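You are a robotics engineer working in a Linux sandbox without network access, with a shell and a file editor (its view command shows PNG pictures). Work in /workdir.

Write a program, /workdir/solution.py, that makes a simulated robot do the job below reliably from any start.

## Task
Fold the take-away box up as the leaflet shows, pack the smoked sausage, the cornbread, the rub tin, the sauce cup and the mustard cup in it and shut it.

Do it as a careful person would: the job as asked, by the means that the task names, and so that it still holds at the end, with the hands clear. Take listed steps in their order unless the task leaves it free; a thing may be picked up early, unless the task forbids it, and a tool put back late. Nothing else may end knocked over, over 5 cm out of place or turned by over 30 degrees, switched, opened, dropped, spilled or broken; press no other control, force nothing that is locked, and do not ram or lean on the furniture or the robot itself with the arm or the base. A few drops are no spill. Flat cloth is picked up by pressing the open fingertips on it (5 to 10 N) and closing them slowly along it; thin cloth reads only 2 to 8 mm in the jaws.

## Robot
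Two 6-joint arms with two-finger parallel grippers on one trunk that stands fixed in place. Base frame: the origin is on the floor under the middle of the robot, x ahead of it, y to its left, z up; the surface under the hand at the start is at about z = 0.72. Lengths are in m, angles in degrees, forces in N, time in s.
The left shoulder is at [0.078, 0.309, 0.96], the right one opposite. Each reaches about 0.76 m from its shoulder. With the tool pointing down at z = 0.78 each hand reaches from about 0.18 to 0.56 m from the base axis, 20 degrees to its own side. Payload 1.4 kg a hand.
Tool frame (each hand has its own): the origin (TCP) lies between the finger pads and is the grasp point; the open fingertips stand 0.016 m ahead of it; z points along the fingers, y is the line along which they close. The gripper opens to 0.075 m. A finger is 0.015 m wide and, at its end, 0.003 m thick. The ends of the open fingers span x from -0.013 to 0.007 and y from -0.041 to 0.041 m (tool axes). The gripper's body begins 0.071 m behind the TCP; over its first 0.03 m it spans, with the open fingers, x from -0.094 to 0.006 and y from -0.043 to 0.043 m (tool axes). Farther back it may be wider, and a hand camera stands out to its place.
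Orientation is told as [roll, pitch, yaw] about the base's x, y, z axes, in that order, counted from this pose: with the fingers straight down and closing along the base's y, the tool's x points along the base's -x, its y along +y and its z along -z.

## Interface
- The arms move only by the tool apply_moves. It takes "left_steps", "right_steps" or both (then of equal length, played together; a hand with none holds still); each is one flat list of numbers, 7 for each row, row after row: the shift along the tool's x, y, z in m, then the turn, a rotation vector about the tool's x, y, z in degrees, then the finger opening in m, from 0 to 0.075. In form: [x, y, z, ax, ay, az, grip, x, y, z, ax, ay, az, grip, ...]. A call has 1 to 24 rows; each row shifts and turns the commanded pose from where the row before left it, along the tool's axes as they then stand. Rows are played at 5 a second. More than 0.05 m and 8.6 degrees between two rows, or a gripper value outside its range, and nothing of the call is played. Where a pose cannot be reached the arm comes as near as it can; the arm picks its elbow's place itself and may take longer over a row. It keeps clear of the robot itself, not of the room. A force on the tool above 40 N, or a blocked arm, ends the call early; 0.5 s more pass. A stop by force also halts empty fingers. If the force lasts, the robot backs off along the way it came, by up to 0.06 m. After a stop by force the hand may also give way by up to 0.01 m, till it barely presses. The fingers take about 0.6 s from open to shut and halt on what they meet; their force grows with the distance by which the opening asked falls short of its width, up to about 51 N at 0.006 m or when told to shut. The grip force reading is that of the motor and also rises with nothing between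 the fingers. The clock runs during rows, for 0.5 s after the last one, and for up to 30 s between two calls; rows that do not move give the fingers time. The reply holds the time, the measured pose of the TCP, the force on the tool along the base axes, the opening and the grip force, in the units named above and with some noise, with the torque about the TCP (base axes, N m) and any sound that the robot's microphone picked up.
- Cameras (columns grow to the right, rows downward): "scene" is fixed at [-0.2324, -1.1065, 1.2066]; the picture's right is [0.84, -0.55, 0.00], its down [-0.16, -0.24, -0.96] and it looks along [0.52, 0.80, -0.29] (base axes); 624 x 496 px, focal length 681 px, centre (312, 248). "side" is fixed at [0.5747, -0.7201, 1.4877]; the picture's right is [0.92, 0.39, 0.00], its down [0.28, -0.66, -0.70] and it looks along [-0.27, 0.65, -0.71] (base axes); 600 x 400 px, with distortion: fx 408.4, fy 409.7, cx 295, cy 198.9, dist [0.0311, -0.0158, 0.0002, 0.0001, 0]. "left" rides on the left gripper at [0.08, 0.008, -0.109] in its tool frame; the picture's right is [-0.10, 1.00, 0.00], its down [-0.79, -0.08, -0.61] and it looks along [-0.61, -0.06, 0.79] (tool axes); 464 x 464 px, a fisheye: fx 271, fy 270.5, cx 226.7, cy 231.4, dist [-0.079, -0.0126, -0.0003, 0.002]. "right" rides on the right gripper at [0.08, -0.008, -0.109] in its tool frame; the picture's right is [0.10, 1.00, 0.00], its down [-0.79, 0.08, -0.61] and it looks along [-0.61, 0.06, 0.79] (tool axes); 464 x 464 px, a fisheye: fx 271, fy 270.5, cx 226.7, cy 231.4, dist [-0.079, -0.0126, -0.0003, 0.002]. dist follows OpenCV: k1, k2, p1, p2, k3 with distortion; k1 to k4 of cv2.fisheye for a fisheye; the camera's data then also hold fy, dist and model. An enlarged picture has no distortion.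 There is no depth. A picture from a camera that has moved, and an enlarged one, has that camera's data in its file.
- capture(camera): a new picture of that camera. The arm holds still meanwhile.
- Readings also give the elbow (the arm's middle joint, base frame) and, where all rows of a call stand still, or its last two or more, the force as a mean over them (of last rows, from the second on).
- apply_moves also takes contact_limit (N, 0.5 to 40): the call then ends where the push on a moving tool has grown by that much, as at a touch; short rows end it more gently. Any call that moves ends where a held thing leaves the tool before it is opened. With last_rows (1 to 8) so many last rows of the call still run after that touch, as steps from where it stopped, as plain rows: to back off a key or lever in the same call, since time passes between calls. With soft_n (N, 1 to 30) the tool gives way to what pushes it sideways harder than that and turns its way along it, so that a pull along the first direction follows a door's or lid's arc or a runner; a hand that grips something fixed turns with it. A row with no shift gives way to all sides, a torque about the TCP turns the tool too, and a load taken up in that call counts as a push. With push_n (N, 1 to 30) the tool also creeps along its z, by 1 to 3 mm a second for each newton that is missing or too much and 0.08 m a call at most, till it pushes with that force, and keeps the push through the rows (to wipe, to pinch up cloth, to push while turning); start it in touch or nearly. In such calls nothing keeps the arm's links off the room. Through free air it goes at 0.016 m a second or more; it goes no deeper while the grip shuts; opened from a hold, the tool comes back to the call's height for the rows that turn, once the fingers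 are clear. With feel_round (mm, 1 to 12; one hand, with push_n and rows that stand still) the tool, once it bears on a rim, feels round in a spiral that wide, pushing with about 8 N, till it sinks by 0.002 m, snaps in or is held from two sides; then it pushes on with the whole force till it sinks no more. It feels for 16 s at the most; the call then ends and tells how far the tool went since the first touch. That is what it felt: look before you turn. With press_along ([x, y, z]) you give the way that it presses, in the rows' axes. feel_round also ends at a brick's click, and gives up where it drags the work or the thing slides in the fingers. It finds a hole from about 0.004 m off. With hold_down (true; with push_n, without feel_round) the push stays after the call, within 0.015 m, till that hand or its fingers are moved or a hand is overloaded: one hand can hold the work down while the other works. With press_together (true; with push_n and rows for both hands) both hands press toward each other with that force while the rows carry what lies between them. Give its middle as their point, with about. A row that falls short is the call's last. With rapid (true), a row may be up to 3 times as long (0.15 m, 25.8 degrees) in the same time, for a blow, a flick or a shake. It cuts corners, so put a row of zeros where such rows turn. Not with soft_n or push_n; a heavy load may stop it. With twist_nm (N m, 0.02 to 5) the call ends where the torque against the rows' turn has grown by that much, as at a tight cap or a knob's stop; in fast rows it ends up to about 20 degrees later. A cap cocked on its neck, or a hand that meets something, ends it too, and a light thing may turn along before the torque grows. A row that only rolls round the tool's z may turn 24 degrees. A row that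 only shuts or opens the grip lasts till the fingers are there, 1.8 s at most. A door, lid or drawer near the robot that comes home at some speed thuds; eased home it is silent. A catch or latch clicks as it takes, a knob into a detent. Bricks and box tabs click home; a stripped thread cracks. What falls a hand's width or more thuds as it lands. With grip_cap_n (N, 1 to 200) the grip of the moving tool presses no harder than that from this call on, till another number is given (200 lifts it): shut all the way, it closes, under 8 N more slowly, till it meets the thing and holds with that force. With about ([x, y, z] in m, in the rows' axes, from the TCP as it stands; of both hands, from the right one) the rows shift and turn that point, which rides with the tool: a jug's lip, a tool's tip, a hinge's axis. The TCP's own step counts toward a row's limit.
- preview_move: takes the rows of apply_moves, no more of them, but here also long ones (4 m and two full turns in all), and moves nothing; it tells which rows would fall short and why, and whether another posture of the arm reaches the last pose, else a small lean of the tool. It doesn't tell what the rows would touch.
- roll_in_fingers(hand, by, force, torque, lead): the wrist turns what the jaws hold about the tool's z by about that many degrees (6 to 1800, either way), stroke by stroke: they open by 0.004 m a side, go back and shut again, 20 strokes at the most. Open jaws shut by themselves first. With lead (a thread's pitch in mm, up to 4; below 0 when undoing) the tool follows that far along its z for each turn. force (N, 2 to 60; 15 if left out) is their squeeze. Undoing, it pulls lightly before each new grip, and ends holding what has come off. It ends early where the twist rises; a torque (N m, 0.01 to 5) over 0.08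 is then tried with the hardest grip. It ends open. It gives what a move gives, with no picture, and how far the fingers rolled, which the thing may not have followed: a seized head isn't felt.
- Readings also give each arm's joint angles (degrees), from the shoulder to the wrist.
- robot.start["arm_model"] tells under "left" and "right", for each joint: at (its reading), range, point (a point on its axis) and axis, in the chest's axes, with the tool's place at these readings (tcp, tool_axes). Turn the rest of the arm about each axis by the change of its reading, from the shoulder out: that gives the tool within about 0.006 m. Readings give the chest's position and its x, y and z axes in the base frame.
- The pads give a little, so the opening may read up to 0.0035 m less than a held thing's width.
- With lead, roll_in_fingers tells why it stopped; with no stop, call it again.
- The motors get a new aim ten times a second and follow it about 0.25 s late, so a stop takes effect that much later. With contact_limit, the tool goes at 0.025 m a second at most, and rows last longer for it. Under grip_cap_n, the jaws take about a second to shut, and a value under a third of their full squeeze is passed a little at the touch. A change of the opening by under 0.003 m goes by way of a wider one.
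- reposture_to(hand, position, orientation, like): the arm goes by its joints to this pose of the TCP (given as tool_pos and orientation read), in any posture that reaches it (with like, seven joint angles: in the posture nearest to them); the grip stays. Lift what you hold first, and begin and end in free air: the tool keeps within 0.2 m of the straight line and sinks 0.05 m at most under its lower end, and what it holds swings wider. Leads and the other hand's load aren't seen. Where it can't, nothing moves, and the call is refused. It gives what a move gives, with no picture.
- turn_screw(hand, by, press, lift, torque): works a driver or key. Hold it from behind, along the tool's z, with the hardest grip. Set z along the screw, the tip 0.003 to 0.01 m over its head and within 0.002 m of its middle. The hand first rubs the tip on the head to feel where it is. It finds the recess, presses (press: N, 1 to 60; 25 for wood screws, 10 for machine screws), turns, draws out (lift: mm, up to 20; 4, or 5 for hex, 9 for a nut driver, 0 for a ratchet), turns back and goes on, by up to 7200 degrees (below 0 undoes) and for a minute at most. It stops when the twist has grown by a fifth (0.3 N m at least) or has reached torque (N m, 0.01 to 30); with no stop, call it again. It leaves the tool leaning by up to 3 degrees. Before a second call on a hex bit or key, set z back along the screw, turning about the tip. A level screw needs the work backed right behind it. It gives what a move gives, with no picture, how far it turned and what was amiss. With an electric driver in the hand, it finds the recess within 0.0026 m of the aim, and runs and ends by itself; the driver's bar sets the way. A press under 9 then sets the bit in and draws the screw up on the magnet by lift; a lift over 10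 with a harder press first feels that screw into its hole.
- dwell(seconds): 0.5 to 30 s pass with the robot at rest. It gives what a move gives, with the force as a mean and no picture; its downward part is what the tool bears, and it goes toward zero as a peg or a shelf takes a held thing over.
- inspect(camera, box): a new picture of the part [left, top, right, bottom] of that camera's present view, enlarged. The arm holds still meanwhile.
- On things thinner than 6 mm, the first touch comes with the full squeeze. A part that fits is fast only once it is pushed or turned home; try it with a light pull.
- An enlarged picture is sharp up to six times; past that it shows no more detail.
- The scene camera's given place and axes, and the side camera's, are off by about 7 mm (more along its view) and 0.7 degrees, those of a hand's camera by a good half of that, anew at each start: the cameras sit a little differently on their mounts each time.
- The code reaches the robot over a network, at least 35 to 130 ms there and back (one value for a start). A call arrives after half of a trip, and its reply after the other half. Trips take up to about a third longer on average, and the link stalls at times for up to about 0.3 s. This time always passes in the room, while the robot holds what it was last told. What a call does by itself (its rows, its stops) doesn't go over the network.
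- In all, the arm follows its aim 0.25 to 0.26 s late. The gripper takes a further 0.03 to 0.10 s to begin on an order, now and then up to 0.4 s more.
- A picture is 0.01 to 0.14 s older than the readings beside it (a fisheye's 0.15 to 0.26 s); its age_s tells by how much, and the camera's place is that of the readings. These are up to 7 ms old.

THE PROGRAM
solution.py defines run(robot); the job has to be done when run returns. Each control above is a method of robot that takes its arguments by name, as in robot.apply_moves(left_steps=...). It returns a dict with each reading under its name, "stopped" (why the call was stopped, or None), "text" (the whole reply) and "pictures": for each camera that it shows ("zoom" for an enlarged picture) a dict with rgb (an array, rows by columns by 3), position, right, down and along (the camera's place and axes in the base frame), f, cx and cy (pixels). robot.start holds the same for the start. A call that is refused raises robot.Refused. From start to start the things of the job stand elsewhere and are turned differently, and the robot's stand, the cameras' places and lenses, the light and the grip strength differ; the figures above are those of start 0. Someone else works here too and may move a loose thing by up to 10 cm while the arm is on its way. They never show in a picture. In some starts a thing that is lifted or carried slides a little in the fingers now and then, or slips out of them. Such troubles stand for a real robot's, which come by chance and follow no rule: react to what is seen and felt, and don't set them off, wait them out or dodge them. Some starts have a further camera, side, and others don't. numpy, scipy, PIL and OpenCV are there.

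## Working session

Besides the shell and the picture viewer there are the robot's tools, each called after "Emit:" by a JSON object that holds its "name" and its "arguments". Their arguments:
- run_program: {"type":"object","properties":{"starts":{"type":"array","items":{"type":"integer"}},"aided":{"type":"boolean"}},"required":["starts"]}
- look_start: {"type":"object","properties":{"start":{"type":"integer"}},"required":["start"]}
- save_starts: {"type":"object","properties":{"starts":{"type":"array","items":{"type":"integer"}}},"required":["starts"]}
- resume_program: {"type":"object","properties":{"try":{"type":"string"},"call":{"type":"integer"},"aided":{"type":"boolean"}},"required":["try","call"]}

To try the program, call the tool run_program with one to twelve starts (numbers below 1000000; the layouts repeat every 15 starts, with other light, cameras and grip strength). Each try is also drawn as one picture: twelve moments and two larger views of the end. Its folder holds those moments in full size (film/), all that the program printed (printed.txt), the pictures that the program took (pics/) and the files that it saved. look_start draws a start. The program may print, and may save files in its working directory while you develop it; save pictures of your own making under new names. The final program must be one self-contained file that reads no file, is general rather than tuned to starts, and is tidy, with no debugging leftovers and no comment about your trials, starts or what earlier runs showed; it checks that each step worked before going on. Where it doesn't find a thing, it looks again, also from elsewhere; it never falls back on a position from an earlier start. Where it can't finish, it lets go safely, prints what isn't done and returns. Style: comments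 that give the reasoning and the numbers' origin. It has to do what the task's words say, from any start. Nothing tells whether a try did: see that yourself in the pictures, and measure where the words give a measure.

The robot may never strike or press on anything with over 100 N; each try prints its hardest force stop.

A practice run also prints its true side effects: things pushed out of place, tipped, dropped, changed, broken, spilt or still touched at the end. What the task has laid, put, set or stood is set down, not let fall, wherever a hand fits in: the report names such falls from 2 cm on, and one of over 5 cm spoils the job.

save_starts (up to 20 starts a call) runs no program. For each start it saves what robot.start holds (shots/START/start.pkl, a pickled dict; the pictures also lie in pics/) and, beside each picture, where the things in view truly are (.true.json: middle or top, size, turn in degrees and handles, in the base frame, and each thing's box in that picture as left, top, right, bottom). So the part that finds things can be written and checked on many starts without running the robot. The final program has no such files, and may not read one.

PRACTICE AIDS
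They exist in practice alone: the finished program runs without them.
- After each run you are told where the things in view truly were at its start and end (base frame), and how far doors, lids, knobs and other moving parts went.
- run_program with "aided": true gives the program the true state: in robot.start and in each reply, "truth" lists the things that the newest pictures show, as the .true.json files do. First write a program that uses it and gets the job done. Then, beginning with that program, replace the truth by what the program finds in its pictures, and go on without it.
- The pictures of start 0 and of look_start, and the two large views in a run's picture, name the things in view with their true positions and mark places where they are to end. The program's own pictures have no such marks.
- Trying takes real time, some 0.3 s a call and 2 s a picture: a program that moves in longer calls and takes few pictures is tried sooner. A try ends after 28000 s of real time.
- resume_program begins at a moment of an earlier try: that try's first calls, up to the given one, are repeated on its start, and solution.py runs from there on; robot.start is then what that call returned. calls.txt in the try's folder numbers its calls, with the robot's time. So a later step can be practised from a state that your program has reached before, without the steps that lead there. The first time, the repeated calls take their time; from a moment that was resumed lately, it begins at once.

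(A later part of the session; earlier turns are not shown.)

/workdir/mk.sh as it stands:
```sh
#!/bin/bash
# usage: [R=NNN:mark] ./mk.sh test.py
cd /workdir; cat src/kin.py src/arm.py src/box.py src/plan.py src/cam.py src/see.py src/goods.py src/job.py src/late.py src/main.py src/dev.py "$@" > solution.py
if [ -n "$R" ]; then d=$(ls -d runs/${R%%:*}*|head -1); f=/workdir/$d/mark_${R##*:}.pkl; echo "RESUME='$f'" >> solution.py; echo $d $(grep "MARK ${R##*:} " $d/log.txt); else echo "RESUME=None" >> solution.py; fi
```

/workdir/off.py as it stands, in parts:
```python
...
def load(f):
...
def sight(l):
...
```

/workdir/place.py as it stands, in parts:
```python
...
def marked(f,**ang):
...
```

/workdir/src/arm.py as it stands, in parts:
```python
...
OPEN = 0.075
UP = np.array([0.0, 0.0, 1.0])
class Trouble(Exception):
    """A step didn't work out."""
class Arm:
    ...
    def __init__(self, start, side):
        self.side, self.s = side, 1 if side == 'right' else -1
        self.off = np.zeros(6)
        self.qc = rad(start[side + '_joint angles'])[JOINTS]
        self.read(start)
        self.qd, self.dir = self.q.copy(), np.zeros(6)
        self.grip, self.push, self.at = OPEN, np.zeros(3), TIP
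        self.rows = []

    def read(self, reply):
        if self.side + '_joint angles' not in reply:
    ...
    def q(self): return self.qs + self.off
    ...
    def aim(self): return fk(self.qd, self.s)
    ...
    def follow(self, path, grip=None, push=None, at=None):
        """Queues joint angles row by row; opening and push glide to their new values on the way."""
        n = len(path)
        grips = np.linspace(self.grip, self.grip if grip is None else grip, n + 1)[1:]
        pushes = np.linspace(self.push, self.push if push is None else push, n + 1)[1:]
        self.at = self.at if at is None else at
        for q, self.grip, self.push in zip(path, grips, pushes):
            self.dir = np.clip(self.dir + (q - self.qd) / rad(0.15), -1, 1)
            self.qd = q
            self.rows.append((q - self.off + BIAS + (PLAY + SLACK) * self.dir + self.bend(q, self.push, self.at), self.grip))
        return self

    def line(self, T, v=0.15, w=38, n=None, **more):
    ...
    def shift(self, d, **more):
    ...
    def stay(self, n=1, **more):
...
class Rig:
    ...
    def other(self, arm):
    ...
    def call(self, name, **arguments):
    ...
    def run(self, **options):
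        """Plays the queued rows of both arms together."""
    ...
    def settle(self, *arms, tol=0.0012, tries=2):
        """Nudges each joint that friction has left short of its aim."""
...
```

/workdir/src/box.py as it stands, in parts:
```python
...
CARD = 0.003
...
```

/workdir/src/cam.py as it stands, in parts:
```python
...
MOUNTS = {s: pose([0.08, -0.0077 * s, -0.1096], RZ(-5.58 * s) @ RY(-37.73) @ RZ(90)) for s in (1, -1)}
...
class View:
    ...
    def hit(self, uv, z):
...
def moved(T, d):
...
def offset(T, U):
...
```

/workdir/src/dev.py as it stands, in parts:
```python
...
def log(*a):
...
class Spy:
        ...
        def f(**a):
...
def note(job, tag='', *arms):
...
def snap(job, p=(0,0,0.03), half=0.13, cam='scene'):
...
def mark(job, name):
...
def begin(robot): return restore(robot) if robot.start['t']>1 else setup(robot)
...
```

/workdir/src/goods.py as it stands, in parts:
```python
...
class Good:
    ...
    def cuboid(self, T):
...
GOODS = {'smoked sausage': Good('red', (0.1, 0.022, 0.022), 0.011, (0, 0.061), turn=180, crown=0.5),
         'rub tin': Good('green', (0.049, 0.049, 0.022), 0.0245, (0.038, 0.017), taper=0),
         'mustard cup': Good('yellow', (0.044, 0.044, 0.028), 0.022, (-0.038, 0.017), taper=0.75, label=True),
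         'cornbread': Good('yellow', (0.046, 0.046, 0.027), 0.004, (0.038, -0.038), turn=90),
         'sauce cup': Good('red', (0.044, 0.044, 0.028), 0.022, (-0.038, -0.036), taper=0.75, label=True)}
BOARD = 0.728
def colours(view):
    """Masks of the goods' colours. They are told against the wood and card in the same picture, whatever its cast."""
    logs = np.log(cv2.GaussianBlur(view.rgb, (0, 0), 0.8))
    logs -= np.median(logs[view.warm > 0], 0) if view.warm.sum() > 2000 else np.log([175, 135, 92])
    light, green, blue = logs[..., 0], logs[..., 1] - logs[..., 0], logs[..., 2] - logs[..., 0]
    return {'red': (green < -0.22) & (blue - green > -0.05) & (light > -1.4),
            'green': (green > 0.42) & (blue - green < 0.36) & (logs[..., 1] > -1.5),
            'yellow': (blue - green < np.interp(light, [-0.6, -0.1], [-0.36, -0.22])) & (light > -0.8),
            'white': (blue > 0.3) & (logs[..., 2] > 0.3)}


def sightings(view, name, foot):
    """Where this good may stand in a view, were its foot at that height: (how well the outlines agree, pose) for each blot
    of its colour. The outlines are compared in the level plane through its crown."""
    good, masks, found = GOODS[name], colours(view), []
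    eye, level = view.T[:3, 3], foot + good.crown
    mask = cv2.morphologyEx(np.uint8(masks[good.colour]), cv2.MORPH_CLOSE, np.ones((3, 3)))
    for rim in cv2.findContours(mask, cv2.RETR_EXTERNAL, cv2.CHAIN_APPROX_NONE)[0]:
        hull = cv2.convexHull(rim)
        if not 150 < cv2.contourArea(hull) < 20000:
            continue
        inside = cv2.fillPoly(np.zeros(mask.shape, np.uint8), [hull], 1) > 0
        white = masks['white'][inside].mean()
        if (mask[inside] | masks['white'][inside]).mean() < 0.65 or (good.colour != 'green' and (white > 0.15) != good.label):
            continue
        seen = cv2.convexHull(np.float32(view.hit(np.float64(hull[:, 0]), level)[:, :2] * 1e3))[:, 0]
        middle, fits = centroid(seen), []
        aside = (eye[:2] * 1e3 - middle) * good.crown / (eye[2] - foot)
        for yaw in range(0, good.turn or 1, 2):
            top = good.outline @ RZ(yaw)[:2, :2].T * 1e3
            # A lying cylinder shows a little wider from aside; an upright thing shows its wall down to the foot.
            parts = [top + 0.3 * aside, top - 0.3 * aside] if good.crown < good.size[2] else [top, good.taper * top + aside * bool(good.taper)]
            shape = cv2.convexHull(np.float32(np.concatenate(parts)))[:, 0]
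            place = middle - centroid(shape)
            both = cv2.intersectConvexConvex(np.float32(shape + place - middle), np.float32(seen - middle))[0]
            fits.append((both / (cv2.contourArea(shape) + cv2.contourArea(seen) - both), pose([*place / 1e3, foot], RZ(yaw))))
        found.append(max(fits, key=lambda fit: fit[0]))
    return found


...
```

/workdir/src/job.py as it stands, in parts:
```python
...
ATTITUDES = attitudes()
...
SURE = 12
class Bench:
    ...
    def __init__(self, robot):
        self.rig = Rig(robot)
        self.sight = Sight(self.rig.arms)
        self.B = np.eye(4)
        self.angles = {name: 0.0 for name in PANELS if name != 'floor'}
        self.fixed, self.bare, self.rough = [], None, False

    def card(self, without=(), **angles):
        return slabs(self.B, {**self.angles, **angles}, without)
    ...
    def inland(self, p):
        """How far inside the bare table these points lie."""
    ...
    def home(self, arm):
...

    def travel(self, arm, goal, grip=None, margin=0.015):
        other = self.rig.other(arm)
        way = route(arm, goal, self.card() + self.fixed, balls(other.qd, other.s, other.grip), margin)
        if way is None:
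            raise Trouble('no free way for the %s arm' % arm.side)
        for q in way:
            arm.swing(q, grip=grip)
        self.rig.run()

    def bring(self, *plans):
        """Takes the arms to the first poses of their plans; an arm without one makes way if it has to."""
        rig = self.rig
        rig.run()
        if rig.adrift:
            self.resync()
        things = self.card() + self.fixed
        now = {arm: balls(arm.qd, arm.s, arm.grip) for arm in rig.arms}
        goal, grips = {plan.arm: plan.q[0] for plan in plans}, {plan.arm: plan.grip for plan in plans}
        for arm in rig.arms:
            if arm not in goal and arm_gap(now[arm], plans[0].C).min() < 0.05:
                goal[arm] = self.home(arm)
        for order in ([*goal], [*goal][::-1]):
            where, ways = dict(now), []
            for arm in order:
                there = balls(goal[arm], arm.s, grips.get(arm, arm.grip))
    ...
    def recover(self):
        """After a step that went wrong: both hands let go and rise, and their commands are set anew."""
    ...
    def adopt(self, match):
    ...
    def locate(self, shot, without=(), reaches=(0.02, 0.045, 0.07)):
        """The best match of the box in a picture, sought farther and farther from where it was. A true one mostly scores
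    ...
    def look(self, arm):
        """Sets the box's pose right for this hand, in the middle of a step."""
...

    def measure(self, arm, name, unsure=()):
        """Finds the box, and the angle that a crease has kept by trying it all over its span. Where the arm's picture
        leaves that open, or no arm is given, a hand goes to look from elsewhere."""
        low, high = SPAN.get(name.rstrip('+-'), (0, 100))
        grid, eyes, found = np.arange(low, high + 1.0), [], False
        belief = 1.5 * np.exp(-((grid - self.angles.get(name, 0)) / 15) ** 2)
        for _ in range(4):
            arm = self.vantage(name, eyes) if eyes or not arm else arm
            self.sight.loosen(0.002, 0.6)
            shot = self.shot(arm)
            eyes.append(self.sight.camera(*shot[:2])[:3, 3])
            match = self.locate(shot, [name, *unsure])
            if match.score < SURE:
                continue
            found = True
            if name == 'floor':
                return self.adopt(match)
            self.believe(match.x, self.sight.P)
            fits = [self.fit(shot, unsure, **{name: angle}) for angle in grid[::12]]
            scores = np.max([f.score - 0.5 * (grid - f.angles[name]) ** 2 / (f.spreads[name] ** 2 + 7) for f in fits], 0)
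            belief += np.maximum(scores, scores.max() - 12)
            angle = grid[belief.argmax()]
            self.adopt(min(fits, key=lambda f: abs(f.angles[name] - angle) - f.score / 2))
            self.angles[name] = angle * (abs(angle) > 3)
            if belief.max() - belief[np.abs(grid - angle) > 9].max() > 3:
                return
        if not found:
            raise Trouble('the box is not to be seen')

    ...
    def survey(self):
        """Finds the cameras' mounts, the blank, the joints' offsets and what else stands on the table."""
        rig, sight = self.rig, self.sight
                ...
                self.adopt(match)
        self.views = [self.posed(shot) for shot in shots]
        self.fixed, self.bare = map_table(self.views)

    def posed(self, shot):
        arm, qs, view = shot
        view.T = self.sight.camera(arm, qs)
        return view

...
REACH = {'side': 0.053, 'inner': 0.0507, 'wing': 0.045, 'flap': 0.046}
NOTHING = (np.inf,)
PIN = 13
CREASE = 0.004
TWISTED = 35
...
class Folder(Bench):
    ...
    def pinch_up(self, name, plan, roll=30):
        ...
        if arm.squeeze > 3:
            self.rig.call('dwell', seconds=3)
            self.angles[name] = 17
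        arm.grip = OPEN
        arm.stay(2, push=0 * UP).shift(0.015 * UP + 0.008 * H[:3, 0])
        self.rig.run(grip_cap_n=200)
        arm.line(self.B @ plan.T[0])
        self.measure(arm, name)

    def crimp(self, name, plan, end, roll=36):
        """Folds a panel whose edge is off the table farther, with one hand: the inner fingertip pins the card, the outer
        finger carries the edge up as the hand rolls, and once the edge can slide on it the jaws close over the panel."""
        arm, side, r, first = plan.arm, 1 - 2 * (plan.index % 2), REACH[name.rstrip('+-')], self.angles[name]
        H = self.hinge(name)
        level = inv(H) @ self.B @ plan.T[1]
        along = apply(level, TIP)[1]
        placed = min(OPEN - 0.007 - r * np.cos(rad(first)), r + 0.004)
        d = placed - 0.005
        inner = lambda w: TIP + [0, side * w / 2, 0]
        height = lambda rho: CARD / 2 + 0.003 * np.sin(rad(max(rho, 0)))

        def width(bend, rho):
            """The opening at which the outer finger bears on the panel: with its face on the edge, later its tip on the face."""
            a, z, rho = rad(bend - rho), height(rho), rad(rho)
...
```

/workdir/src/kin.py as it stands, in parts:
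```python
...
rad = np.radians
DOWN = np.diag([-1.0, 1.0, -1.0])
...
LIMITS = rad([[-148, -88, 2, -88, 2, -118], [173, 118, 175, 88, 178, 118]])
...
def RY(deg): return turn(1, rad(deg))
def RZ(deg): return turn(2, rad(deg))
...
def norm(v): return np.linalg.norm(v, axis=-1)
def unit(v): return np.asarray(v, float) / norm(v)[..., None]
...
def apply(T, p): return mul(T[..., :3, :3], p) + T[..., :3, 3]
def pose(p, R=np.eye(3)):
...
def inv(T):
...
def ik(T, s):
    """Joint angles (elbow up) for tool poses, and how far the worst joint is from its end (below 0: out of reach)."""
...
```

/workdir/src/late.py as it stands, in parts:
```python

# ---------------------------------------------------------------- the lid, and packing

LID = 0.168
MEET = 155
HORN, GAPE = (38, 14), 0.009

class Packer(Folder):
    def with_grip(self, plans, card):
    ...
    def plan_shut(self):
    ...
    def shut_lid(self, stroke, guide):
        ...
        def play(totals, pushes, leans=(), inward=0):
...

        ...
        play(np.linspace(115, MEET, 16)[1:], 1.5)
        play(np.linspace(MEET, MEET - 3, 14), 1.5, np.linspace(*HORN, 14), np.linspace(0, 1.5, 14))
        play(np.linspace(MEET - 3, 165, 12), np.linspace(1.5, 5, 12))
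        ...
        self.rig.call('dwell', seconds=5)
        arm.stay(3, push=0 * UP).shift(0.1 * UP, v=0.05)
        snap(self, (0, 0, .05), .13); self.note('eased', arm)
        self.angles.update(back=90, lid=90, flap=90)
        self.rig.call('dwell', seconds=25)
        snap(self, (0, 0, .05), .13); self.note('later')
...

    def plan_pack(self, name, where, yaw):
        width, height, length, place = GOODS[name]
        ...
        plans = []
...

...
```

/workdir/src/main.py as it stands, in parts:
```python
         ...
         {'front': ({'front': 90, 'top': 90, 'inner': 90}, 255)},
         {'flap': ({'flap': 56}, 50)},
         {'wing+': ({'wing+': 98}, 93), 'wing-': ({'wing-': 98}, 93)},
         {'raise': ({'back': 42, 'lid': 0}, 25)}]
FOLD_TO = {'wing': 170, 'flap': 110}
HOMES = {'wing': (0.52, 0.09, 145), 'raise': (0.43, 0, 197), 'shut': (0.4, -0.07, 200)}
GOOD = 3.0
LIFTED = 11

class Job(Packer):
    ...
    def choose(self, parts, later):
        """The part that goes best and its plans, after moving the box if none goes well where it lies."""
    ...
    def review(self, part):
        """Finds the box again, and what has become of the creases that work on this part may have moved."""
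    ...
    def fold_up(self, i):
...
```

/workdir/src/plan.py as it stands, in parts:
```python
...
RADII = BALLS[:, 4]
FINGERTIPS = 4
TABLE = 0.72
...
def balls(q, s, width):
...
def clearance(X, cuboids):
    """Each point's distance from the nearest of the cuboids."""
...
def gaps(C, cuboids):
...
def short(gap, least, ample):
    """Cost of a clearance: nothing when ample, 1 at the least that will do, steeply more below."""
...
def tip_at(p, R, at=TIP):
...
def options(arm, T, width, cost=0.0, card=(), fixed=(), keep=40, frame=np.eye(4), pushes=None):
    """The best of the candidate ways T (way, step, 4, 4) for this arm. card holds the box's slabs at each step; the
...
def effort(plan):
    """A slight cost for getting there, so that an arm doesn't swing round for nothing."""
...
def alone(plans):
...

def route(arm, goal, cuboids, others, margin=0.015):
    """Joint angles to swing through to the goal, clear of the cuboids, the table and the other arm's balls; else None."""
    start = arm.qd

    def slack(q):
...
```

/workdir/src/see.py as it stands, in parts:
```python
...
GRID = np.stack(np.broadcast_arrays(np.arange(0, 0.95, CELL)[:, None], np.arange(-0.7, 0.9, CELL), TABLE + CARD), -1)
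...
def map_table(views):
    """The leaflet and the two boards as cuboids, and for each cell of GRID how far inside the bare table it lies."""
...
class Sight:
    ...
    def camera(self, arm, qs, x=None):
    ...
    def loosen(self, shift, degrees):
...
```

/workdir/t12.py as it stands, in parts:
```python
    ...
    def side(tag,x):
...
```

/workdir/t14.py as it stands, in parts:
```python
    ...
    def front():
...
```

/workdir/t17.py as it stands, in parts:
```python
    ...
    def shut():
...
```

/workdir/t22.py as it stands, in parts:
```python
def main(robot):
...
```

View /workdir/tmp/a.png

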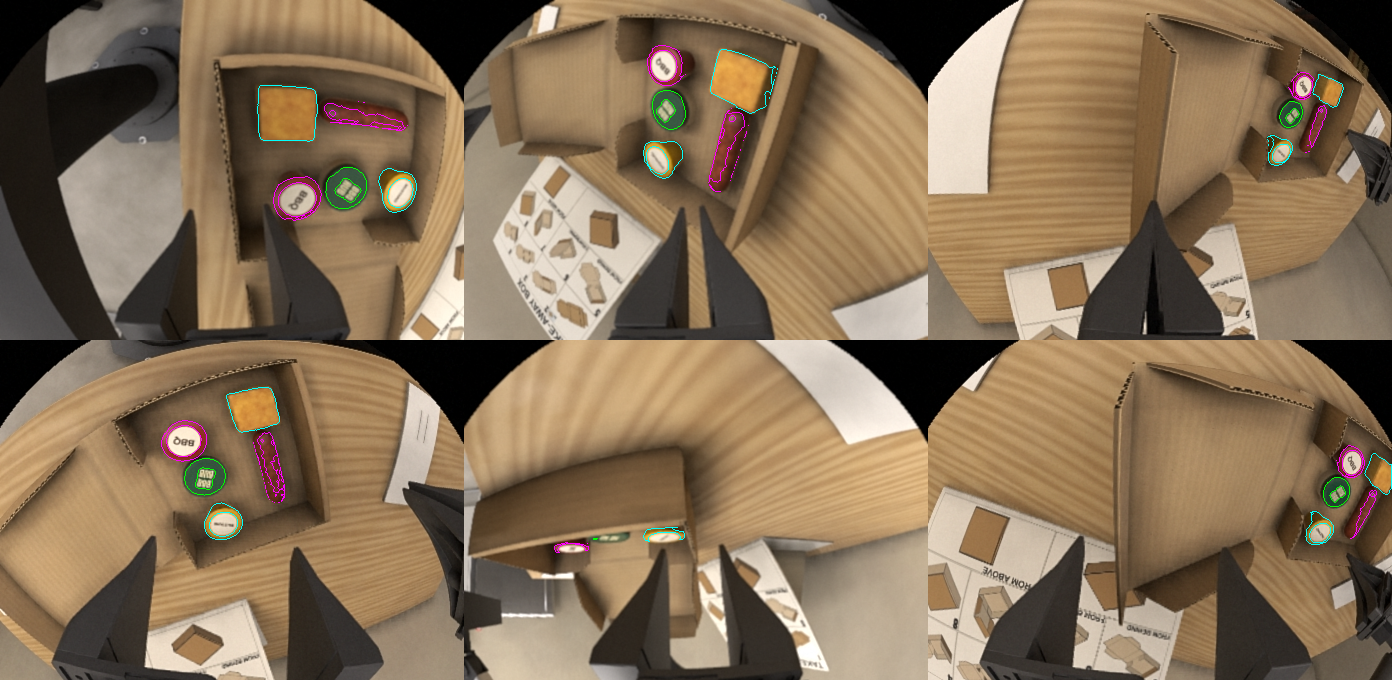

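```bash
cd /workdir; python - <<'E'
import re
s=open('src/goods.py').read()
s=s.replace("(blue - green > -0.05) & (light > -1.4)","(blue - green > -0.2) & (light > -1.7)")
s=s.replace('''def sightings(view, name, foot):
    """Where this good may stand in a view, were its foot at that height: (how well the outlines agree, pose) for each blot
    of its colour. The outlines are compared in the level plane through its crown."""
    good, masks, found = GOODS[name], colours(view), []
    eye, level = view.T[:3, 3], foot + good.crown
''','''def sightings(view, name):
    """Where this good may stand in a view: how well the outlines agree, and its pose, for each blot of its colour. The
    outlines are compared in the level plane through its crown, which is higher where a white board shows round it."""
    good, masks, eye, found = GOODS[name], colours(view), view.T[:3, 3], []
''')
s=s.replace('''        seen = cv2.convexHull(np.float32(view.hit(np.float64(hull[:, 0]), level)''','''        around = cv2.dilate(np.uint8(inside), np.ones((17, 17))) > inside
        foot = BOARD if masks['white'][around].mean() > 0.25 else TABLE + 0.002
        seen = cv2.convexHull(np.float32(view.hit(np.float64(hull[:, 0]), foot + good.crown)''')
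open('src/goods.py','w').write(s)

s=open('src/late.py').read()
a=s.index("    def plan_pack(")
s=s[:a].rstrip()+'\n'
s=s.replace("# ---------------------------------------------------------------- the lid, and packing","# ---------------------------------------------------------------- the lid").replace("class Packer(Folder):","class Closer(Folder):")
s=s.replace("MEET = 155","MEET = 148")
a=s.index("        play(np.linspace(MEET, MEET - 3, 14)"); b=s.index("        arm.stay(3, push=0 * UP).shift(0.1 * UP, v=0.05)")
s=s[:a]+'''        play(np.full(14, MEET), 1.5, np.linspace(*HORN, 14), np.linspace(0, 1.5, 14))
        reached, push = play(np.linspace(MEET, 165, 16), np.linspace(1.5, 3, 16)), 3
        while reached < 168 and push < (12 if reached > 159 else 7):
            push += 1.5
            reached = play(np.full(4, 168), push)
        horn.stay(3, push=0 * UP).shift(0.012 * UP - 0.01 * self.B[:3, 1], v=0.03).shift(0.02 * UP - 0.04 * self.B[:3, 1]).shift(0.06 * UP)
        if reached < 166.5:
            arm.stay(3, push=0 * UP)
            self.rig.run()
            raise Trouble('the flap has not gone in')
        self.rig.run()
        push = min(push, 3)
        reached = play(np.linspace(min(reached, 180), 180, 8), push)
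        while reached < 179 and push < 14:
            push += 1.5
            reached = play(np.full(4, 180), push)
        self.rig.call('dwell', seconds=8)
'''+s[b:]
a=s.index("        self.rig.call('dwell', seconds=25)")
s=s[:a]+'''        self.rig.call('dwell', seconds=3)
        self.review_lid()

    def review_lid(self):
        """A lid that hasn't caught springs open by 30 degrees or more, and then the goods show from the front."""
        eyes = []
        for _ in range(3):
            shot = self.shot(self.watch(apply(self.B, [0, -0.03, 0.05]), 0.2, eyes, -self.B[:3, 1] + UP))
            eyes.append(self.sight.camera(*shot[:2])[:3, 3])
            self.sight.loosen(0.005, 1.5)
            self.angles.update(back=89, lid=91, flap=88)
            match = self.locate(shot, reaches=(0.02,))
            inside = [name for name in GOODS for agree, T in sightings(self.posed(shot), name) if agree > 0.4 and norm(T[:2, 3] - self.B[:2, 3]) < 0.13]
            self.note('lid look %.0f %.2f %s' % (match.score, match.share, inside))
            if inside:
                break
            if match.score > SURE and match.angles['back'] + match.angles['lid'] > 170:
                return self.adopt(match)
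        self.angles.update(back=60, lid=50, flap=70)
        for i, name in enumerate(('back', 'lid', 'flap')):
            self.measure(None, name, ['lid', 'flap', 'wing+', 'wing-'][i:])
'''
open('src/late.py','w').write(s)

open('src/pack.py','w').write('''

# ---------------------------------------------------------------- packing

GRASP = np.array([0, 0, 0.005])
LEANS = np.array([0, 12, -12, 24, -24, 36, -36, 46, -46])


class Packer(Closer):
    def see(self, view, name, least=0.55):
        """Notes where a good stands if the view shows it on the table, with outlines that agree that well."""
        found = [(agree, T) for agree, T in sightings(view, name) if agree > least and norm(T[:2, 3] - view.T[:2, 3]) < 0.5]
        if found:
            self.goods[name] = max(found, key=lambda f: f[0])[1]
        return bool(found)

    def seek(self, name):
        """Looks for a good where it was, then in the box, on the boards and all over the table."""
        spots = [T[:3, 3] for T in (self.goods.get(name), self.B, *[board for board, half in self.fixed if half[2] < 0.02]) if T is not None]
        spots += [p for p in GRID[50:150:25, 15::35].reshape(-1, 3) if self.inland(p) > 0]
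        self.goods.pop(name, None)
        for least in (0.55, 0.35):
            eyes = []
            for spot in spots[:1] + spots:
                try:
                    view = self.posed(self.shot(self.watch(np.r_[spot[:2], BOARD], 0.2, eyes[-1:])))
                except Trouble:
                    continue
                eyes.append(view.T[:3, 3])
                if self.see(view, name, least):
                    return
        raise Trouble('the %s is not to be seen' % name)

    def packed(self, name):
        """Whether it stands in the box, clear of where wings and flap come down and of the slots still empty."""
        if name not in self.goods:
            return False
        good, T = GOODS[name], inv(self.B) @ self.goods[name]
        rim = apply(T, np.c_[good.outline, np.zeros(len(good.outline))])
        others = [GOODS[n].cuboid(pose([*GOODS[n].slot, 0])) for n in GOODS if n != name and n not in self.stowed]
        return (np.abs(rim[:, :2] - [0, 0.008]) < [0.085, 0.081]).all() and clearance(rim + 0.01 * UP, others).min() > -0.003

    def grasps(self, arm, name, T, opening, frame=np.eye(4)):
        """Ways for the hand to come down on a good of that pose, or with it; plan.choice is its lean about the jaws' axis."""
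        good = GOODS[name]
        leans, spins = (a.ravel() for a in np.meshgrid(LEANS, np.arange(0, 360, good.turn or 15)))
        low = T @ tip_at(max(0.0145, good.size[2] - 0.009) * UP, RZ(spins) @ RY(leans) @ DOWN, GRASP)
        others = [GOODS[n].cuboid(U) for n, U in self.goods.items() if n != name]
        plans = options(arm, np.stack([pose(0.095 * UP) @ low, low], 1), opening, (leans / 35) ** 2, [self.card(['floor']) + others] * 2,
                        [thing for thing in self.fixed if thing[1][2] > 0.02], 150, frame)
        for plan in plans:
            plan.choice = leans[plan.index]
            plan.cost += short(gaps(plan.C[1, :FINGERTIPS], others).min(), -0.002, 0.006)
        return plans

    def plan_carry(self, name, start, goal, arms=None):
        """The cost of the best way to take a good from one pose to another, and how to pick it up for that. It keeps its lean."""
        width, best = GOODS[name].size[1], NOTHING
        in_box = np.abs(apply(inv(self.B), start[:3, 3])[:2]).max() < 0.1
        for arm in arms or self.rig.arms:
            picks = self.grasps(arm, name, start, min(width + (0.016 if in_box else 0.03), OPEN))
            for put in self.grasps(arm, name, goal, width + 0.012) if picks else ():
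                for pick in picks:
                    if pick.choice == put.choice:
                        cost = pick.cost + put.cost + 0.15 * np.abs(pick.q[0] - put.q[0]).max()
                        best = min(best, (cost, pick), key=lambda b: b[0])
        return best

    def slot(self, name):
        return self.B @ pose([*GOODS[name].slot, CARD])

    def stopover(self, name):
        """A free spot of the table on which to change the grip, and the cost of going by way of it."""
        spots, others = GRID[44:130:7, ::7].reshape(-1, 3), [GOODS[n].cuboid(T) for n, T in self.goods.items() if n != name]
        spots = spots[(self.inland(spots) > 0.045) & (clearance(spots, self.card() + self.fixed + others) > GOODS[name].size[0] / 2 + 0.025)]
        way = norm(spots - self.goods[name][:3, 3]) + norm(spots - self.B[:3, 3])
        best = NOTHING
        for spot in spots[np.argsort(way)[:30]]:
            T = pose([*spot[:2], TABLE], self.B[:3, :3])
            onward = self.plan_carry(name, T, self.slot(name))[0]
            if onward < best[0]:
                best = min(best, (onward + self.plan_carry(name, self.goods[name], T)[0], T), key=lambda b: b[0])
        return best

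    def pick_up(self, name, goal):
        """Looks from right above a good till it is where the plan has it, and takes it. Returns the plan."""
        for _ in range(4):
            cost, *pick = self.plan_carry(name, self.goods[name], goal)
            if cost > 40:
                raise Trouble('no way is found to carry the ' + name)
            pick, before = pick[0], self.goods[name]
            arm = pick.arm
            self.bring(pick)
            if not self.see(self.posed(self.shot(arm)), name, 0.45):
                self.seek(name)
                continue
            period, error = GOODS[name].turn or 1e-3, offset(before, self.goods[name])
            error[5] = rad((np.degrees(error[5]) + period / 2) % period - period / 2)
            T = moved(pick.T[1], error)
            if norm(error[:2]) < 0.025 and abs(error[5]) < rad(20):
                break
        else:
            raise Trouble('the %s does not stay in view' % name)
        arm.line(pose(0.035 * UP) @ T)
        self.rig.settle(arm)
        arm.line(T, v=0.06)
        self.rig.run()
        arm.stay(1, grip=0.0)
        self.rig.run(grip_cap_n=15)
        self.note('gripped ' + name, arm)
        if not self.holding(arm, name):
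            raise Trouble('the hand has missed the ' + name)
        arm.load = True
        arm.line(pose(0.085 * UP) @ T, v=0.1)
        return pick

    def holding(self, arm, name):
        return 0.6 * GOODS[name].size[1] < arm.width < GOODS[name].size[1] + 0.012

    def set_down(self, name, pick, goal):
        """Puts what the hand holds at that pose or, with none, in its slot."""
        arm, width = pick.arm, GOODS[name].size[1]
        frame = self.B if goal is None else np.eye(4)
        puts = [put for put in self.grasps(arm, name, self.slot(name) if goal is None else goal, width + 0.012, frame) if put.choice == pick.choice]
        if not puts:
            raise Trouble('the hand does not get to the place for the ' + name)
        put = alone(puts)[1]
        self.bring(put)
        if goal is None:
            self.look(arm)
            frame = self.B
        if not self.holding(arm, name):
            raise Trouble('the %s has slipped' % name)
        T = frame @ put.T[1]
        arm.line(pose(0.035 * UP) @ T, v=0.12)
        self.rig.settle(arm)
        arm.line(pose(-0.001 * UP) @ T, v=0.06).stay(1)
        self.rig.run()
        self.note('down', arm)
        arm.load = False
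        arm.stay(1, grip=min(arm.width + 0.012, OPEN)).line(pose(0.04 * UP) @ T, v=0.08).line(frame @ put.T[0])
        self.rig.run(grip_cap_n=200)
        self.goods[name] = self.slot(name) if goal is None else goal
        return arm

    def carry(self, name, goal=None):
        """Takes a good to that pose or to its slot. After a mishap a hand that still holds it tries again, and in the end puts it back."""
        start, pick = self.goods[name], self.pick_up(name, self.slot(name) if goal is None else goal)
        for target in (goal, goal, goal, start):
            try:
                return self.set_down(name, pick, target)
            except Trouble as trouble:
                log('TROUBLE', trouble)
                pick.arm.load = pick.arm.load and self.holding(pick.arm, name)
                if not pick.arm.load:
                    raise
                self.recover()
                self.measure(None, 'floor')
        raise Trouble('the %s cannot be set down' % name)

    def pack(self, name):
        if name not in self.goods:
            self.seek(name)
        direct = self.plan_carry(name, self.goods[name], self.slot(name))[0]
        cost, *stop = self.stopover(name) if direct > 2 * GOOD else NOTHING
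        log('PACK', name, '%.1f %.1f' % (direct, cost))
        shot = self.shot(self.carry(name, *stop[:int(cost + 2 < direct)]))
        match = self.locate(shot, reaches=())
        if match.score > SURE:
            self.adopt(match)
        if not self.see(self.posed(shot), name, 0.45):
            self.seek(name)
        if self.packed(name):
            self.stowed.add(name)
        self.note('packed %s %s %s' % (name, name in self.stowed, (apply(inv(self.B), self.goods[name][:3, 3]) * 1e3).round()))

    def count_goods(self):
        """Looks into the box till all that was stowed has been seen there again; what hasn't is no longer counted as stowed."""
        unseen, eyes = set(self.stowed), []
        while unseen and len(eyes) < 3:
            shot = self.shot(self.watch(self.B[:3, 3], 0.16, eyes))
            eyes.append(self.sight.camera(*shot[:2])[:3, 3])
            self.sight.loosen(0.002, 0.6)
            match = self.locate(shot)
            if match.score > SURE:
                self.adopt(match)
                unseen -= {name for name in unseen if self.see(self.posed(shot), name, 0.45) and self.packed(name)}
        self.stowed -= unseen

    def pack_all(self):
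        for _ in range(3 * len(GOODS)):
            if len(self.stowed) == len(GOODS):
                self.count_goods()
            left = [name for name in GOODS if name not in self.stowed]
            if not left:
                return
            # What lies askew in the box is in the way of the rest, so it comes first.
            name = min(left, key=lambda n: n not in self.goods or norm(self.goods[n][:2, 3] - self.B[:2, 3]) > 0.12)
            try:
                self.pack(name)
            except Trouble as trouble:
                log('TROUBLE', trouble)
                self.recover()
                self.seek(name)
        raise Trouble('not packed: ' + ', '.join(name for name in GOODS if name not in self.stowed))
''')

s=open('src/arm.py').read()
s=s.replace("        self.rows = []\n\n    def read","        self.rows, self.load = [], False\n\n    def read")
s=s.replace("self.grip if grip is None else grip, n + 1)","self.grip if grip is None or self.load else grip, n + 1)")
s=s.replace('''opening and push glide to their new values on the way."""''','''opening and push glide to their new values on the way. A loaded hand stays shut."""''')
open('src/arm.py','w').write(s)
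s=open('src/plan.py').read()
s=s.replace("def route(arm, goal, cuboids, others, margin=0.015):","def route(arm, goal, cuboids, others):").replace("    start = arm.qd\n","    start, margin = arm.qd, 0.045 if arm.load else 0.015\n")
open('src/plan.py','w').write(s)
s=open('src/job.py').read()
s=s.replace("def travel(self, arm, goal, grip=None, margin=0.015):","def obstacles(self):\n        return self.card() + self.fixed + [GOODS[name].cuboid(T) for name, T in self.goods.items()]\n\n    def travel(self, arm, goal, grip=None):")
s=s.replace("way = route(arm, goal, self.card() + self.fixed, balls(other.qd, other.s, other.grip), margin)","way = route(arm, goal, self.obstacles(), balls(other.qd, other.s, other.grip))")
s=s.replace("        things = self.card() + self.fixed\n","        things = self.obstacles()\n")
s=s.replace("        self.fixed, self.bare, self.rough = [], None, False\n","        self.fixed, self.bare, self.rough = [], None, False\n        self.goods, self.stowed = {}, set()\n")
s=s.replace('''    def measure(self, arm, name, unsure=()):''','''    def watch(self, target, distance, eyes=(), side=UP):
        """Points a hand at a spot from about that side, and not from where the earlier eyes were. Returns the arm."""
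        T, plans = np.concatenate([tip_at(target, ATTITUDES[::3], [0, 0, d]) for d in (distance, distance + 0.07)]), []
        for arm in self.rig.arms:
            ways = unit(apply(T, MOUNTS[arm.s][:3, 3]) - target)
            alike = np.max([np.clip(ways @ unit(eye - target), 0, 1) ** 20 for eye in eyes] + [0 * ways[:, 0]], 0)
            cost = 3 * alike + 8 * (1 - ways @ unit(side)) + 0.5 * (np.arange(len(T)) >= len(T) / 2)
            plans += options(arm, T[:, None], OPEN, cost, [self.card()], self.fixed, 60)
        for plan in plans:
            plan.cost += 3 * effort(plan)
        if alone(plans)[0] > 20:
            raise Trouble('no hand gets to look at %s' % target.round(2))
        plan = alone(plans)[1]
        self.bring(plan)
        return plan.arm

    def measure(self, arm, name, unsure=()):''')
s=s.replace('''        self.views = [self.posed(shot) for shot in shots]
        self.fixed, self.bare = map_table(self.views)
''','''        views = [self.posed(shot) for shot in shots]
        self.fixed, self.bare = map_table(views)
        for name in GOODS:
            agree, T = max((found for view in views for found in sightings(view, name)), key=lambda found: found[0], default=(0, None))
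            if agree > 0.6:
                self.goods[name] = T
''')
open('src/job.py','w').write(s)
s=open('src/main.py').read()
s=s.replace("{'flap': ({'flap': 56}, 50)}","{'flap': ({'flap': 70}, 60)}").replace("'flap': 110","'flap': 128")
open('src/main.py','w').write(s)
E
sed -i 's#src/late.py#src/late.py src/pack.py#' mk.sh; grep -n "margin\|self.views\|\.goods" src/job.py src/main.py | head; sed -n '/def pinch_up/,/def sweep/p' src/job.py | tail -n +14
```

```text
src/job.py:21:        self.goods, self.stowed = {}, set()
src/job.py:40:        return self.card() + self.fixed + [GOODS[name].cuboid(T) for name, T in self.goods.items()]
src/job.py:243:                self.goods[name] = T
        # From here on the aim is where the hand has got to, so that only the planned push bears on the card.
        spot, R = apply(arm.T, TIP + pin), arm.T[:3, :3]
        rolls = np.r_[0, 1.5, 3, 4.5, np.arange(6, roll + 1, 3)]
        poses = tip_at(spot, rv(-np.outer(rad(rolls), H[:3, 1])) @ R, TIP + pin)
        pushes = [arm.most(ik(U, arm.s)[0], -26 * UP, TIP + pin) for U in poses]
        arm.line(poses[0], n=3, push=pushes[0], at=TIP + 0.75 * pin).stay(1, grip=REACH[name.rstrip('+-')] - 0.006)
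        # The pin slides on the card at about 0.65 of its push, and the edge slides off the pad under 11 N or so.
        self.rig.run(grip_cap_n=float(np.clip(0.56 * norm(pushes[0]), 11, 14)))
        self.note('shut P%.0f-%.0f lean%.0f' % (norm(pushes[0]), norm(pushes[-1]), np.degrees(np.arcsin(T[2, 0]))), arm)
        for a, U, push in zip(rolls[1:], poses[1:], pushes[1:]):
            arm.line(U, n=1, push=push, at=TIP + min(0.75 + a / 12, 1) * pin)
        self.rig.run()
        self.note('rolled', arm)
        if arm.squeeze > 3:
            self.rig.call('dwell', seconds=3)
            self.angles[name] = 17
        arm.grip = OPEN
        arm.stay(2, push=0 * UP).shift(0.015 * UP + 0.008 * H[:3, 0])
        self.rig.run(grip_cap_n=200)
        arm.line(self.B @ plan.T[0])
        self.measure(arm, name)

    def crimp(self, name, plan, end, roll=36):
        """Folds a panel whose edge is off the table farther, with one hand: the inner fingertip pins the card, the outer
        finger carries the edge up as the hand rolls, and once the edge can slide on it the jaws close over the panel."""
        arm, side, r, first = plan.arm, 1 - 2 * (plan.index % 2), REACH[name.rstrip('+-')], self.angles[name]
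        H = self.hinge(name)
        level = inv(H) @ self.B @ plan.T[1]
        along = apply(level, TIP)[1]
        placed = min(OPEN - 0.007 - r * np.cos(rad(first)), r + 0.004)
        d = placed - 0.005
        inner = lambda w: TIP + [0, side * w / 2, 0]
        height = lambda rho: CARD / 2 + 0.003 * np.sin(rad(max(rho, 0)))

        def width(bend, rho):
            """The opening at which the outer finger bears on the panel: with its face on the edge, later its tip on the face."""
            a, z, rho = rad(bend - rho), height(rho), rad(rho)
            if a < np.pi / 2:
                return r * np.cos(a) + CARD / 2 * np.sin(a) + d * np.cos(rho) - z * np.sin(rho)
            return (CARD / 2 + d * np.sin(a + rho) + z * np.cos(a + rho)) / np.sin(a)

        def at(w, rho, h=0.0, d=d):
            return H @ tip_at(np.array([-d, along, height(rho) + h]), RY(-rho) @ level[:3, :3], inner(w))

        rhos = np.r_[-1, 1, np.linspace(4, roll, 8)]
        bends = rhos + np.degrees(np.arcsin(np.minimum(np.sin(rad(first)) + (d * np.sin(rad(rhos)) - 0.002) / r, np.sin(rad(max(first, 65))))))
        widths = [width(*pair) for pair in zip(bends, rhos)]
        arm.line(at(OPEN, -1, max(r * np.sin(rad(first)), 0.012) + 0.008, placed), grip=OPEN).line(at(OPEN, -1, 0.012, placed))
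        if first < 30:
            self.rig.settle(arm)
        arm.line(at(OPEN, -1, 0, placed), v=0.05, push=-2 * UP, at=inner(OPEN))
        # The jaws close on the edge before the pin presses, for its friction would hold them open.
        arm.grip = widths[0] - 0.002
        pin = lambda w, rho: arm.most(ik(at(w, rho), arm.s)[0], -(21 if first < 45 else 15) * UP - H[:3, 0], inner(w))
        arm.line(at(arm.grip, -1, 0, placed), n=3).line(at(widths[0], -1), n=3, push=pin(widths[0], -1), at=inner(widths[0]))
        self.rig.run(grip_cap_n=12)
        self.note('pinned d%.0f w%.0f' % (d * 1e3, widths[0] * 1e3), arm)
        arm.grip = widths[-1] - 0.008
        for w, rho in zip(widths[1:], rhos[1:]):
            arm.line(at(w, rho), n=1, at=inner(w), push=pin(w, rho))
        self.rig.run()
        self.note('rolled to %.0f w%.0f' % (bends[-1], widths[-1] * 1e3), arm)
        if bends[-1] > roll + 54 and end > roll + 90:
            # As far as the edge stays clear of the inner finger and the outer tip keeps a lever of 15 mm.
            A = rad(np.arange(roll + 90, end + 1))
            clear = d + (r * np.sin(A) - height(roll)) * np.tan(rad(roll)) + r * np.cos(A) > 0.001
            top = np.degrees(A[clear & (d * np.sin(rad(roll)) / np.sin(A - rad(roll)) > 0.012)].max(initial=A[0]))
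            last = width(top, roll)
            for w in np.linspace(arm.grip, last, max(2, int((arm.grip - last) / 0.004) + 1))[1:]:
                arm.line(at(w, roll), n=1, grip=w, at=inner(w), push=-16 * UP)
            self.rig.run(grip_cap_n=16)
            self.note('closed to %.0f w%.0f' % (top, last * 1e3), arm)
            if top > end - 15:
                self.rig.call('dwell', seconds=5)
                self.note('held', arm)
        arm.line(at(OPEN, roll, 0.002), n=3, grip=OPEN, push=0 * UP).line(at(OPEN, roll / 2, 0.03)).line(at(OPEN, 0, 0.07))
        self.rig.run(grip_cap_n=200)
        self.angles[name] = first + 15
        self.measure(arm, name)

    def sweep(self, H, R, reach, angles, along=0.0, overlap=0.013, thick=0.004):
```

```bash
cd /workdir; python - <<'E'
s=open('src/main.py').read()
s=s.replace("""         {'raise': ({'back': 42, 'lid': 0}, 25)}]""","""         {'raise': ({'back': 31, 'lid': 0}, 24)},
         {'shut': ({'back': 89, 'lid': 91}, 170)}]""")
s=s.replace("GOOD = 3.0\n","")
s+='''
    def stages(self):
        """The whole job: what each stage is called, and what does it."""
        titles = ['folding the sides up', 'folding the ears in', 'lifting the inner wall', 'locking the front wall', 'creasing the flap',
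                  'creasing the wings', 'raising the back wall']
        folds = [(title, lambda i=i: self.fold_up(i)) for i, title in enumerate(titles)]
        return [('finding the blank', self.survey), *folds, ('packing the goods', self.pack_up), ('shutting the lid', lambda: self.fold_up(len(titles)))]

    def pack_up(self):
        """The box goes to where it can be shut while it is still empty; then it is filled."""
        try:
            self.choose(['shut'], [])
        except Trouble:
            self.recover()
            self.review(None)
        self.pack_all()

    def leave(self):
        """Both hands let go, and go clear of the work."""
        try:
            self.recover()
            for arm in sorted(self.rig.arms, key=lambda arm: -arm.aim[2, 3]):
                self.travel(arm, self.home(arm), OPEN)
        except Trouble as trouble:
            print('The hands stay where they are:', trouble)
'''
open('src/main.py','w').write(s)
s=open('src/job.py').read()
s=s.replace("NOTHING = (np.inf,)\n","NOTHING = (np.inf,)\nGOOD = 3.0\n")
open('src/job.py','w').write(s)
E
cat > t23.py <<'E'
def main(robot):
    job,rig,L,R=begin(robot); st=job.__dict__.get('phase',1)
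    if 'FIRST' in globals() and 'phase' not in job.__dict__ and robot.start['t']>1: st=FIRST
    for i,(title,do) in list(enumerate(job.stages()))[st:LAST+1]:
        log('==',title); do(); snap(job,half=.2); job.note('done')
        job.phase=i+1; mark(job,'p%d'%(i+1))
    if LAST>8: job.leave(); snap(job,half=.2); job.note('end')
E
echo "FIRST=5; LAST=9" > opt.py; R=065_start20:s6 ./mk.sh t23.py opt.py
cat > tmp/p21.py <<'E'
import sys; sys.path.insert(0,'/workdir')
exec(open('/workdir/place.py').read().split("if __name__")[0])
job=marked('/workdir/runs/069_start20/mark_s13.pkl'); job.goods={}
tr=pickle.load(open('/workdir/runs/076_start5/goods.pkl','rb'))['truth']
for n in GOODS: job.goods[n]=pose([*tr[n]['centre'][:2],BOARD],RZ(tr[n]['yaw']*bool(GOODS[n].turn)))
G=dict(job.goods)
for x,y,yaw,back in((.365,.04,212,31),(.365,.04,212,0),(.43,0,197,31),(.4,-.07,200,31)):
    job.B=pose([x,y,.72],RZ(yaw)); job.angles['back']=back; job.goods=dict(G); o=[]; t=time.time()
    for n in GOODS:
        c,p=job.plan_carry(n,job.goods[n],job.slot(n)); o.append('%s %.1f %s%d'%(n[:3],c,p.arm.side[0],p.choice)); job.goods[n]=job.slot(n)
    print(x,y,yaw,back,o,'%.1fs'%(time.time()-t),'shut %.1f'%job.plan_shut()[0])
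for p in((.737,-.39),(.654,-.407),(.752,.166)):
    job.goods={'rub tin':pose([*p,BOARD])}; t=time.time(); job.fixed=job.fixed[1:]
    print(p,job.plan_carry('rub tin',job.goods['rub tin'],job.slot('rub tin'))[0],[np.round(x if np.ndim(x)==0 else x[:2,3],2) for x in job.stopover('rub tin')],time.time()-t)
E
python tmp/p21.py
```

```text
runs/065_start20 MARK s6 609Traceback (most recent call last):
  File "/workdir/tmp/p21.py", line 10, in <module>
    c,p=job.plan_carry(n,job.goods[n],job.slot(n)); o.append('%s %.1f %s%d'%(n[:3],c,p.arm.side[0],p.choice)); job.goods[n]=job.slot(n)
        ~~~~~~~~~~~~~~^^^^^^^^^^^^^^^^^^^^^^^^^^^^
  File "<string>", line 1938, in plan_carry
  File "<string>", line 1930, in grasps
  File "<string>", line 360, in gaps
ValueError: operands could not be broadcast together with shapes (4,) (43,) 
```

```bash
cd /workdir; sed -i 's/short(gaps(plan.C\[1, :FINGERTIPS\], others).min(), -0.002, 0.006)/short(gaps(plan.C[1], others)[:FINGERTIPS].min(), -0.002, 0.006)/' src/pack.py; R=065_start20:s6 ./mk.sh t23.py opt.py; python tmp/p21.py
```

```text
runs/065_start20 MARK s6 609
0.365 0.04 212 31 ['smo 0.6 l-12', 'rub 0.4 r-12', 'mus 0.3 r0', 'cor 0.2 l0', 'sau 0.3 r0'] 0.2s shut 1.0
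0.365 0.04 212 0 ['smo 0.6 l-12', 'rub 0.4 r-12', 'mus 0.3 r0', 'cor 0.2 l0', 'sau 0.3 r0'] 0.2s shut 1.0
0.43 0 197 31 ['smo 1.3 l-24', 'rub 0.4 r-12', 'mus 0.4 r-12', 'cor 0.2 l0', 'sau 0.5 r0'] 0.2s shut 0.8
0.4 -0.07 200 31 ['smo 22.9 l-46', 'rub 0.4 r-12', 'mus 0.4 r-12', 'cor 0.3 l0', 'sau 0.2 r0'] 0.2s shut 1.1
(0.737, -0.39) inf [np.float64(inf)] 0.8638641834259033
(0.654, -0.407) 2.657244721423326 [np.float64(3.3), array([ 0.6 , -0.42])] 0.8887741565704346
(0.752, 0.166) inf [np.float64(inf)] 0.8779683113098145
```

```bash
cd /workdir; cat > tmp/p22.py <<'E'
import sys; sys.path.insert(0,'/workdir')
exec(open('/workdir/place.py').read().split("if __name__")[0])
print(np.degrees(LIMITS))
for p,s in(((.737,-.39),1),((.752,.166),-1),((.697,.102),-1)):
    for lean in(-36,-42,-46,-50,-55,-60,-70,46,60,75):
        sp=np.arange(0,360,5); o=[]
        for dz in(0,.03,.06,.095):
            T=tip_at(np.array([*p,BOARD+.0145+dz]),RZ(sp)@RY(lean)@DOWN,GRASP); q,room=ik(T,s); i=room.argmax(); C=balls(q[i],s,.07)
            o.append('%.0f@%d(%.0f)'%(np.degrees(room[i]),sp[i],(C[:,2]-RADII-TABLE)[4:].min()*1e3))
        print(p,lean,o)
E
python tmp/p22.py; sed -n '/^def ik/,/^def /p' src/kin.py | head -40
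```

```text
[[-148.  -88.    2.  -88.    2. -118.]
 [ 173.  118.  175.   88.  178.  118.]]
(0.737, -0.39) -36 ['-32@350(27)', '-33@350(55)', '-34@350(83)', '-36@350(114)']
(0.737, -0.39) -42 ['-21@350(27)', '-22@350(56)', '-23@350(85)', '-25@350(118)']
(0.737, -0.39) -46 ['-15@350(25)', '-15@350(55)', '-16@350(84)', '-17@350(118)']
(0.737, -0.39) -50 ['11@350(14)', '11@350(44)', '10@350(74)', '6@350(109)']
(0.737, -0.39) -55 ['23@350(1)', '24@350(31)', '24@350(61)', '22@350(96)']
(0.737, -0.39) -60 ['31@350(-12)', '33@350(18)', '33@350(48)', '32@350(83)']
(0.737, -0.39) -70 ['41@350(-37)', '43@350(-7)', '45@350(23)', '45@350(58)']
(0.737, -0.39) 46 ['-19@215(-7)', '-19@215(22)', '-19@215(52)', '-19@215(87)']
(0.737, -0.39) 60 ['-21@220(-30)', '-21@220(-1)', '-21@220(28)', '-21@220(63)']
(0.737, -0.39) 75 ['-31@225(-47)', '-29@115(-17)', '-26@115(10)', '-24@230(43)']
(0.752, 0.166) -36 ['-43@350(27)', '-43@350(54)', '-44@350(80)', '-47@350(111)']
(0.752, 0.166) -42 ['-31@350(27)', '-32@350(55)', '-33@350(83)', '-35@350(115)']
(0.752, 0.166) -46 ['-25@350(25)', '-25@350(54)', '-25@350(83)', '-27@350(115)']
(0.752, 0.166) -50 ['-19@350(15)', '-18@350(44)', '-19@350(74)', '-20@350(107)']
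(0.752, 0.166) -55 ['2@350(1)', '5@350(31)', '4@350(61)', '0@350(96)']
(0.752, 0.166) -60 ['17@350(-12)', '19@350(18)', '19@350(48)', '18@350(83)']
(0.752, 0.166) -70 ['30@350(-37)', '33@350(-7)', '34@350(23)', '35@350(58)']
(0.752, 0.166) 46 ['-24@130(-6)', '-24@130(23)', '-24@210(52)', '-24@210(86)']
(0.752, 0.166) 60 ['-26@215(-27)', '-24@215(1)', '-24@215(30)', '-24@215(63)']
(0.752, 0.166) 75 ['-34@220(-43)', '-33@115(-15)', '-30@115(12)', '-30@225(45)']
(0.697, 0.102) -36 ['-24@345(27)', '-25@345(56)', '-26@345(84)', '-29@345(117)']
(0.697, 0.102) -42 ['-9@345(27)', '-14@345(57)', '-15@345(86)', '-18@345(120)']
(0.697, 0.102) -46 ['13@345(25)', '13@345(55)', '11@345(85)', '7@345(120)']
(0.697, 0.102) -50 ['24@345(14)', '24@345(44)', '23@345(74)', '21@345(109)']
(0.697, 0.102) -55 ['33@345(1)', '34@345(31)', '34@345(61)', '32@345(96)']
(0.697, 0.102) -60 ['40@345(-12)', '41@345(18)', '41@345(48)', '40@345(83)']
(0.697, 0.102) -70 ['46@345(-37)', '50@345(-7)', '52@345(23)', '52@345(58)']
(0.697, 0.102) 46 ['-17@210(-7)', '-16@210(22)', '-15@210(52)', '-16@210(87)']
(0.697, 0.102) 60 ['-19@215(-30)', '-17@215(-1)', '-15@215(28)', '-14@215(63)']
(0.697, 0.102) 75 ['-26@220(-47)', '-23@105(-20)', '-23@105(7)', '-23@105(41)']
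def ik(T, s):
    """Joint angles (elbow up) for tool poses, and how far the worst joint is from its end (below 0: out of reach)."""
    W = T[..., :3, 3] - T[..., :3, :3] @ WRIST - [0.06, -0.3 * s, 0.96]
    az = np.arctan2(W[..., 1], W[..., 0])
    M = turn(2, -az) @ T[..., :3, :3]
    pitch = np.arctan2(M[..., 0, 2], M[..., 2, 2]) % (2 * np.pi)
    u = np.hypot(W[..., 0], W[..., 1]) - 0.02 - LINKS[2] * np.sin(pitch)
    v = W[..., 2] - LINKS[2] * np.cos(pitch)
    c = (u * u + v * v - LINKS[0] ** 2 - LINKS[1] ** 2) / (2 * LINKS[0] * LINKS[1])
    bend = np.arccos(np.clip(c, -1, 1))
    q2 = np.arctan2(u, v) - np.arctan2(LINKS[1] * np.sin(bend), LINKS[0] + LINKS[1] * np.cos(bend))
    q = np.stack([s * az, q2, bend + CRANK, pitch - q2 - bend - CRANK,
                  np.pi / 2 - s * np.arcsin(np.clip(M[..., 1, 2], -1, 1)), s * np.arctan2(M[..., 1, 0], M[..., 1, 1])], -1)
    room = np.minimum(q - LIMITS[0], LIMITS[1] - q).min(-1)
    return q, np.minimum(room, np.where(c < 1, bend - 0.25, 0.75 - c))
```

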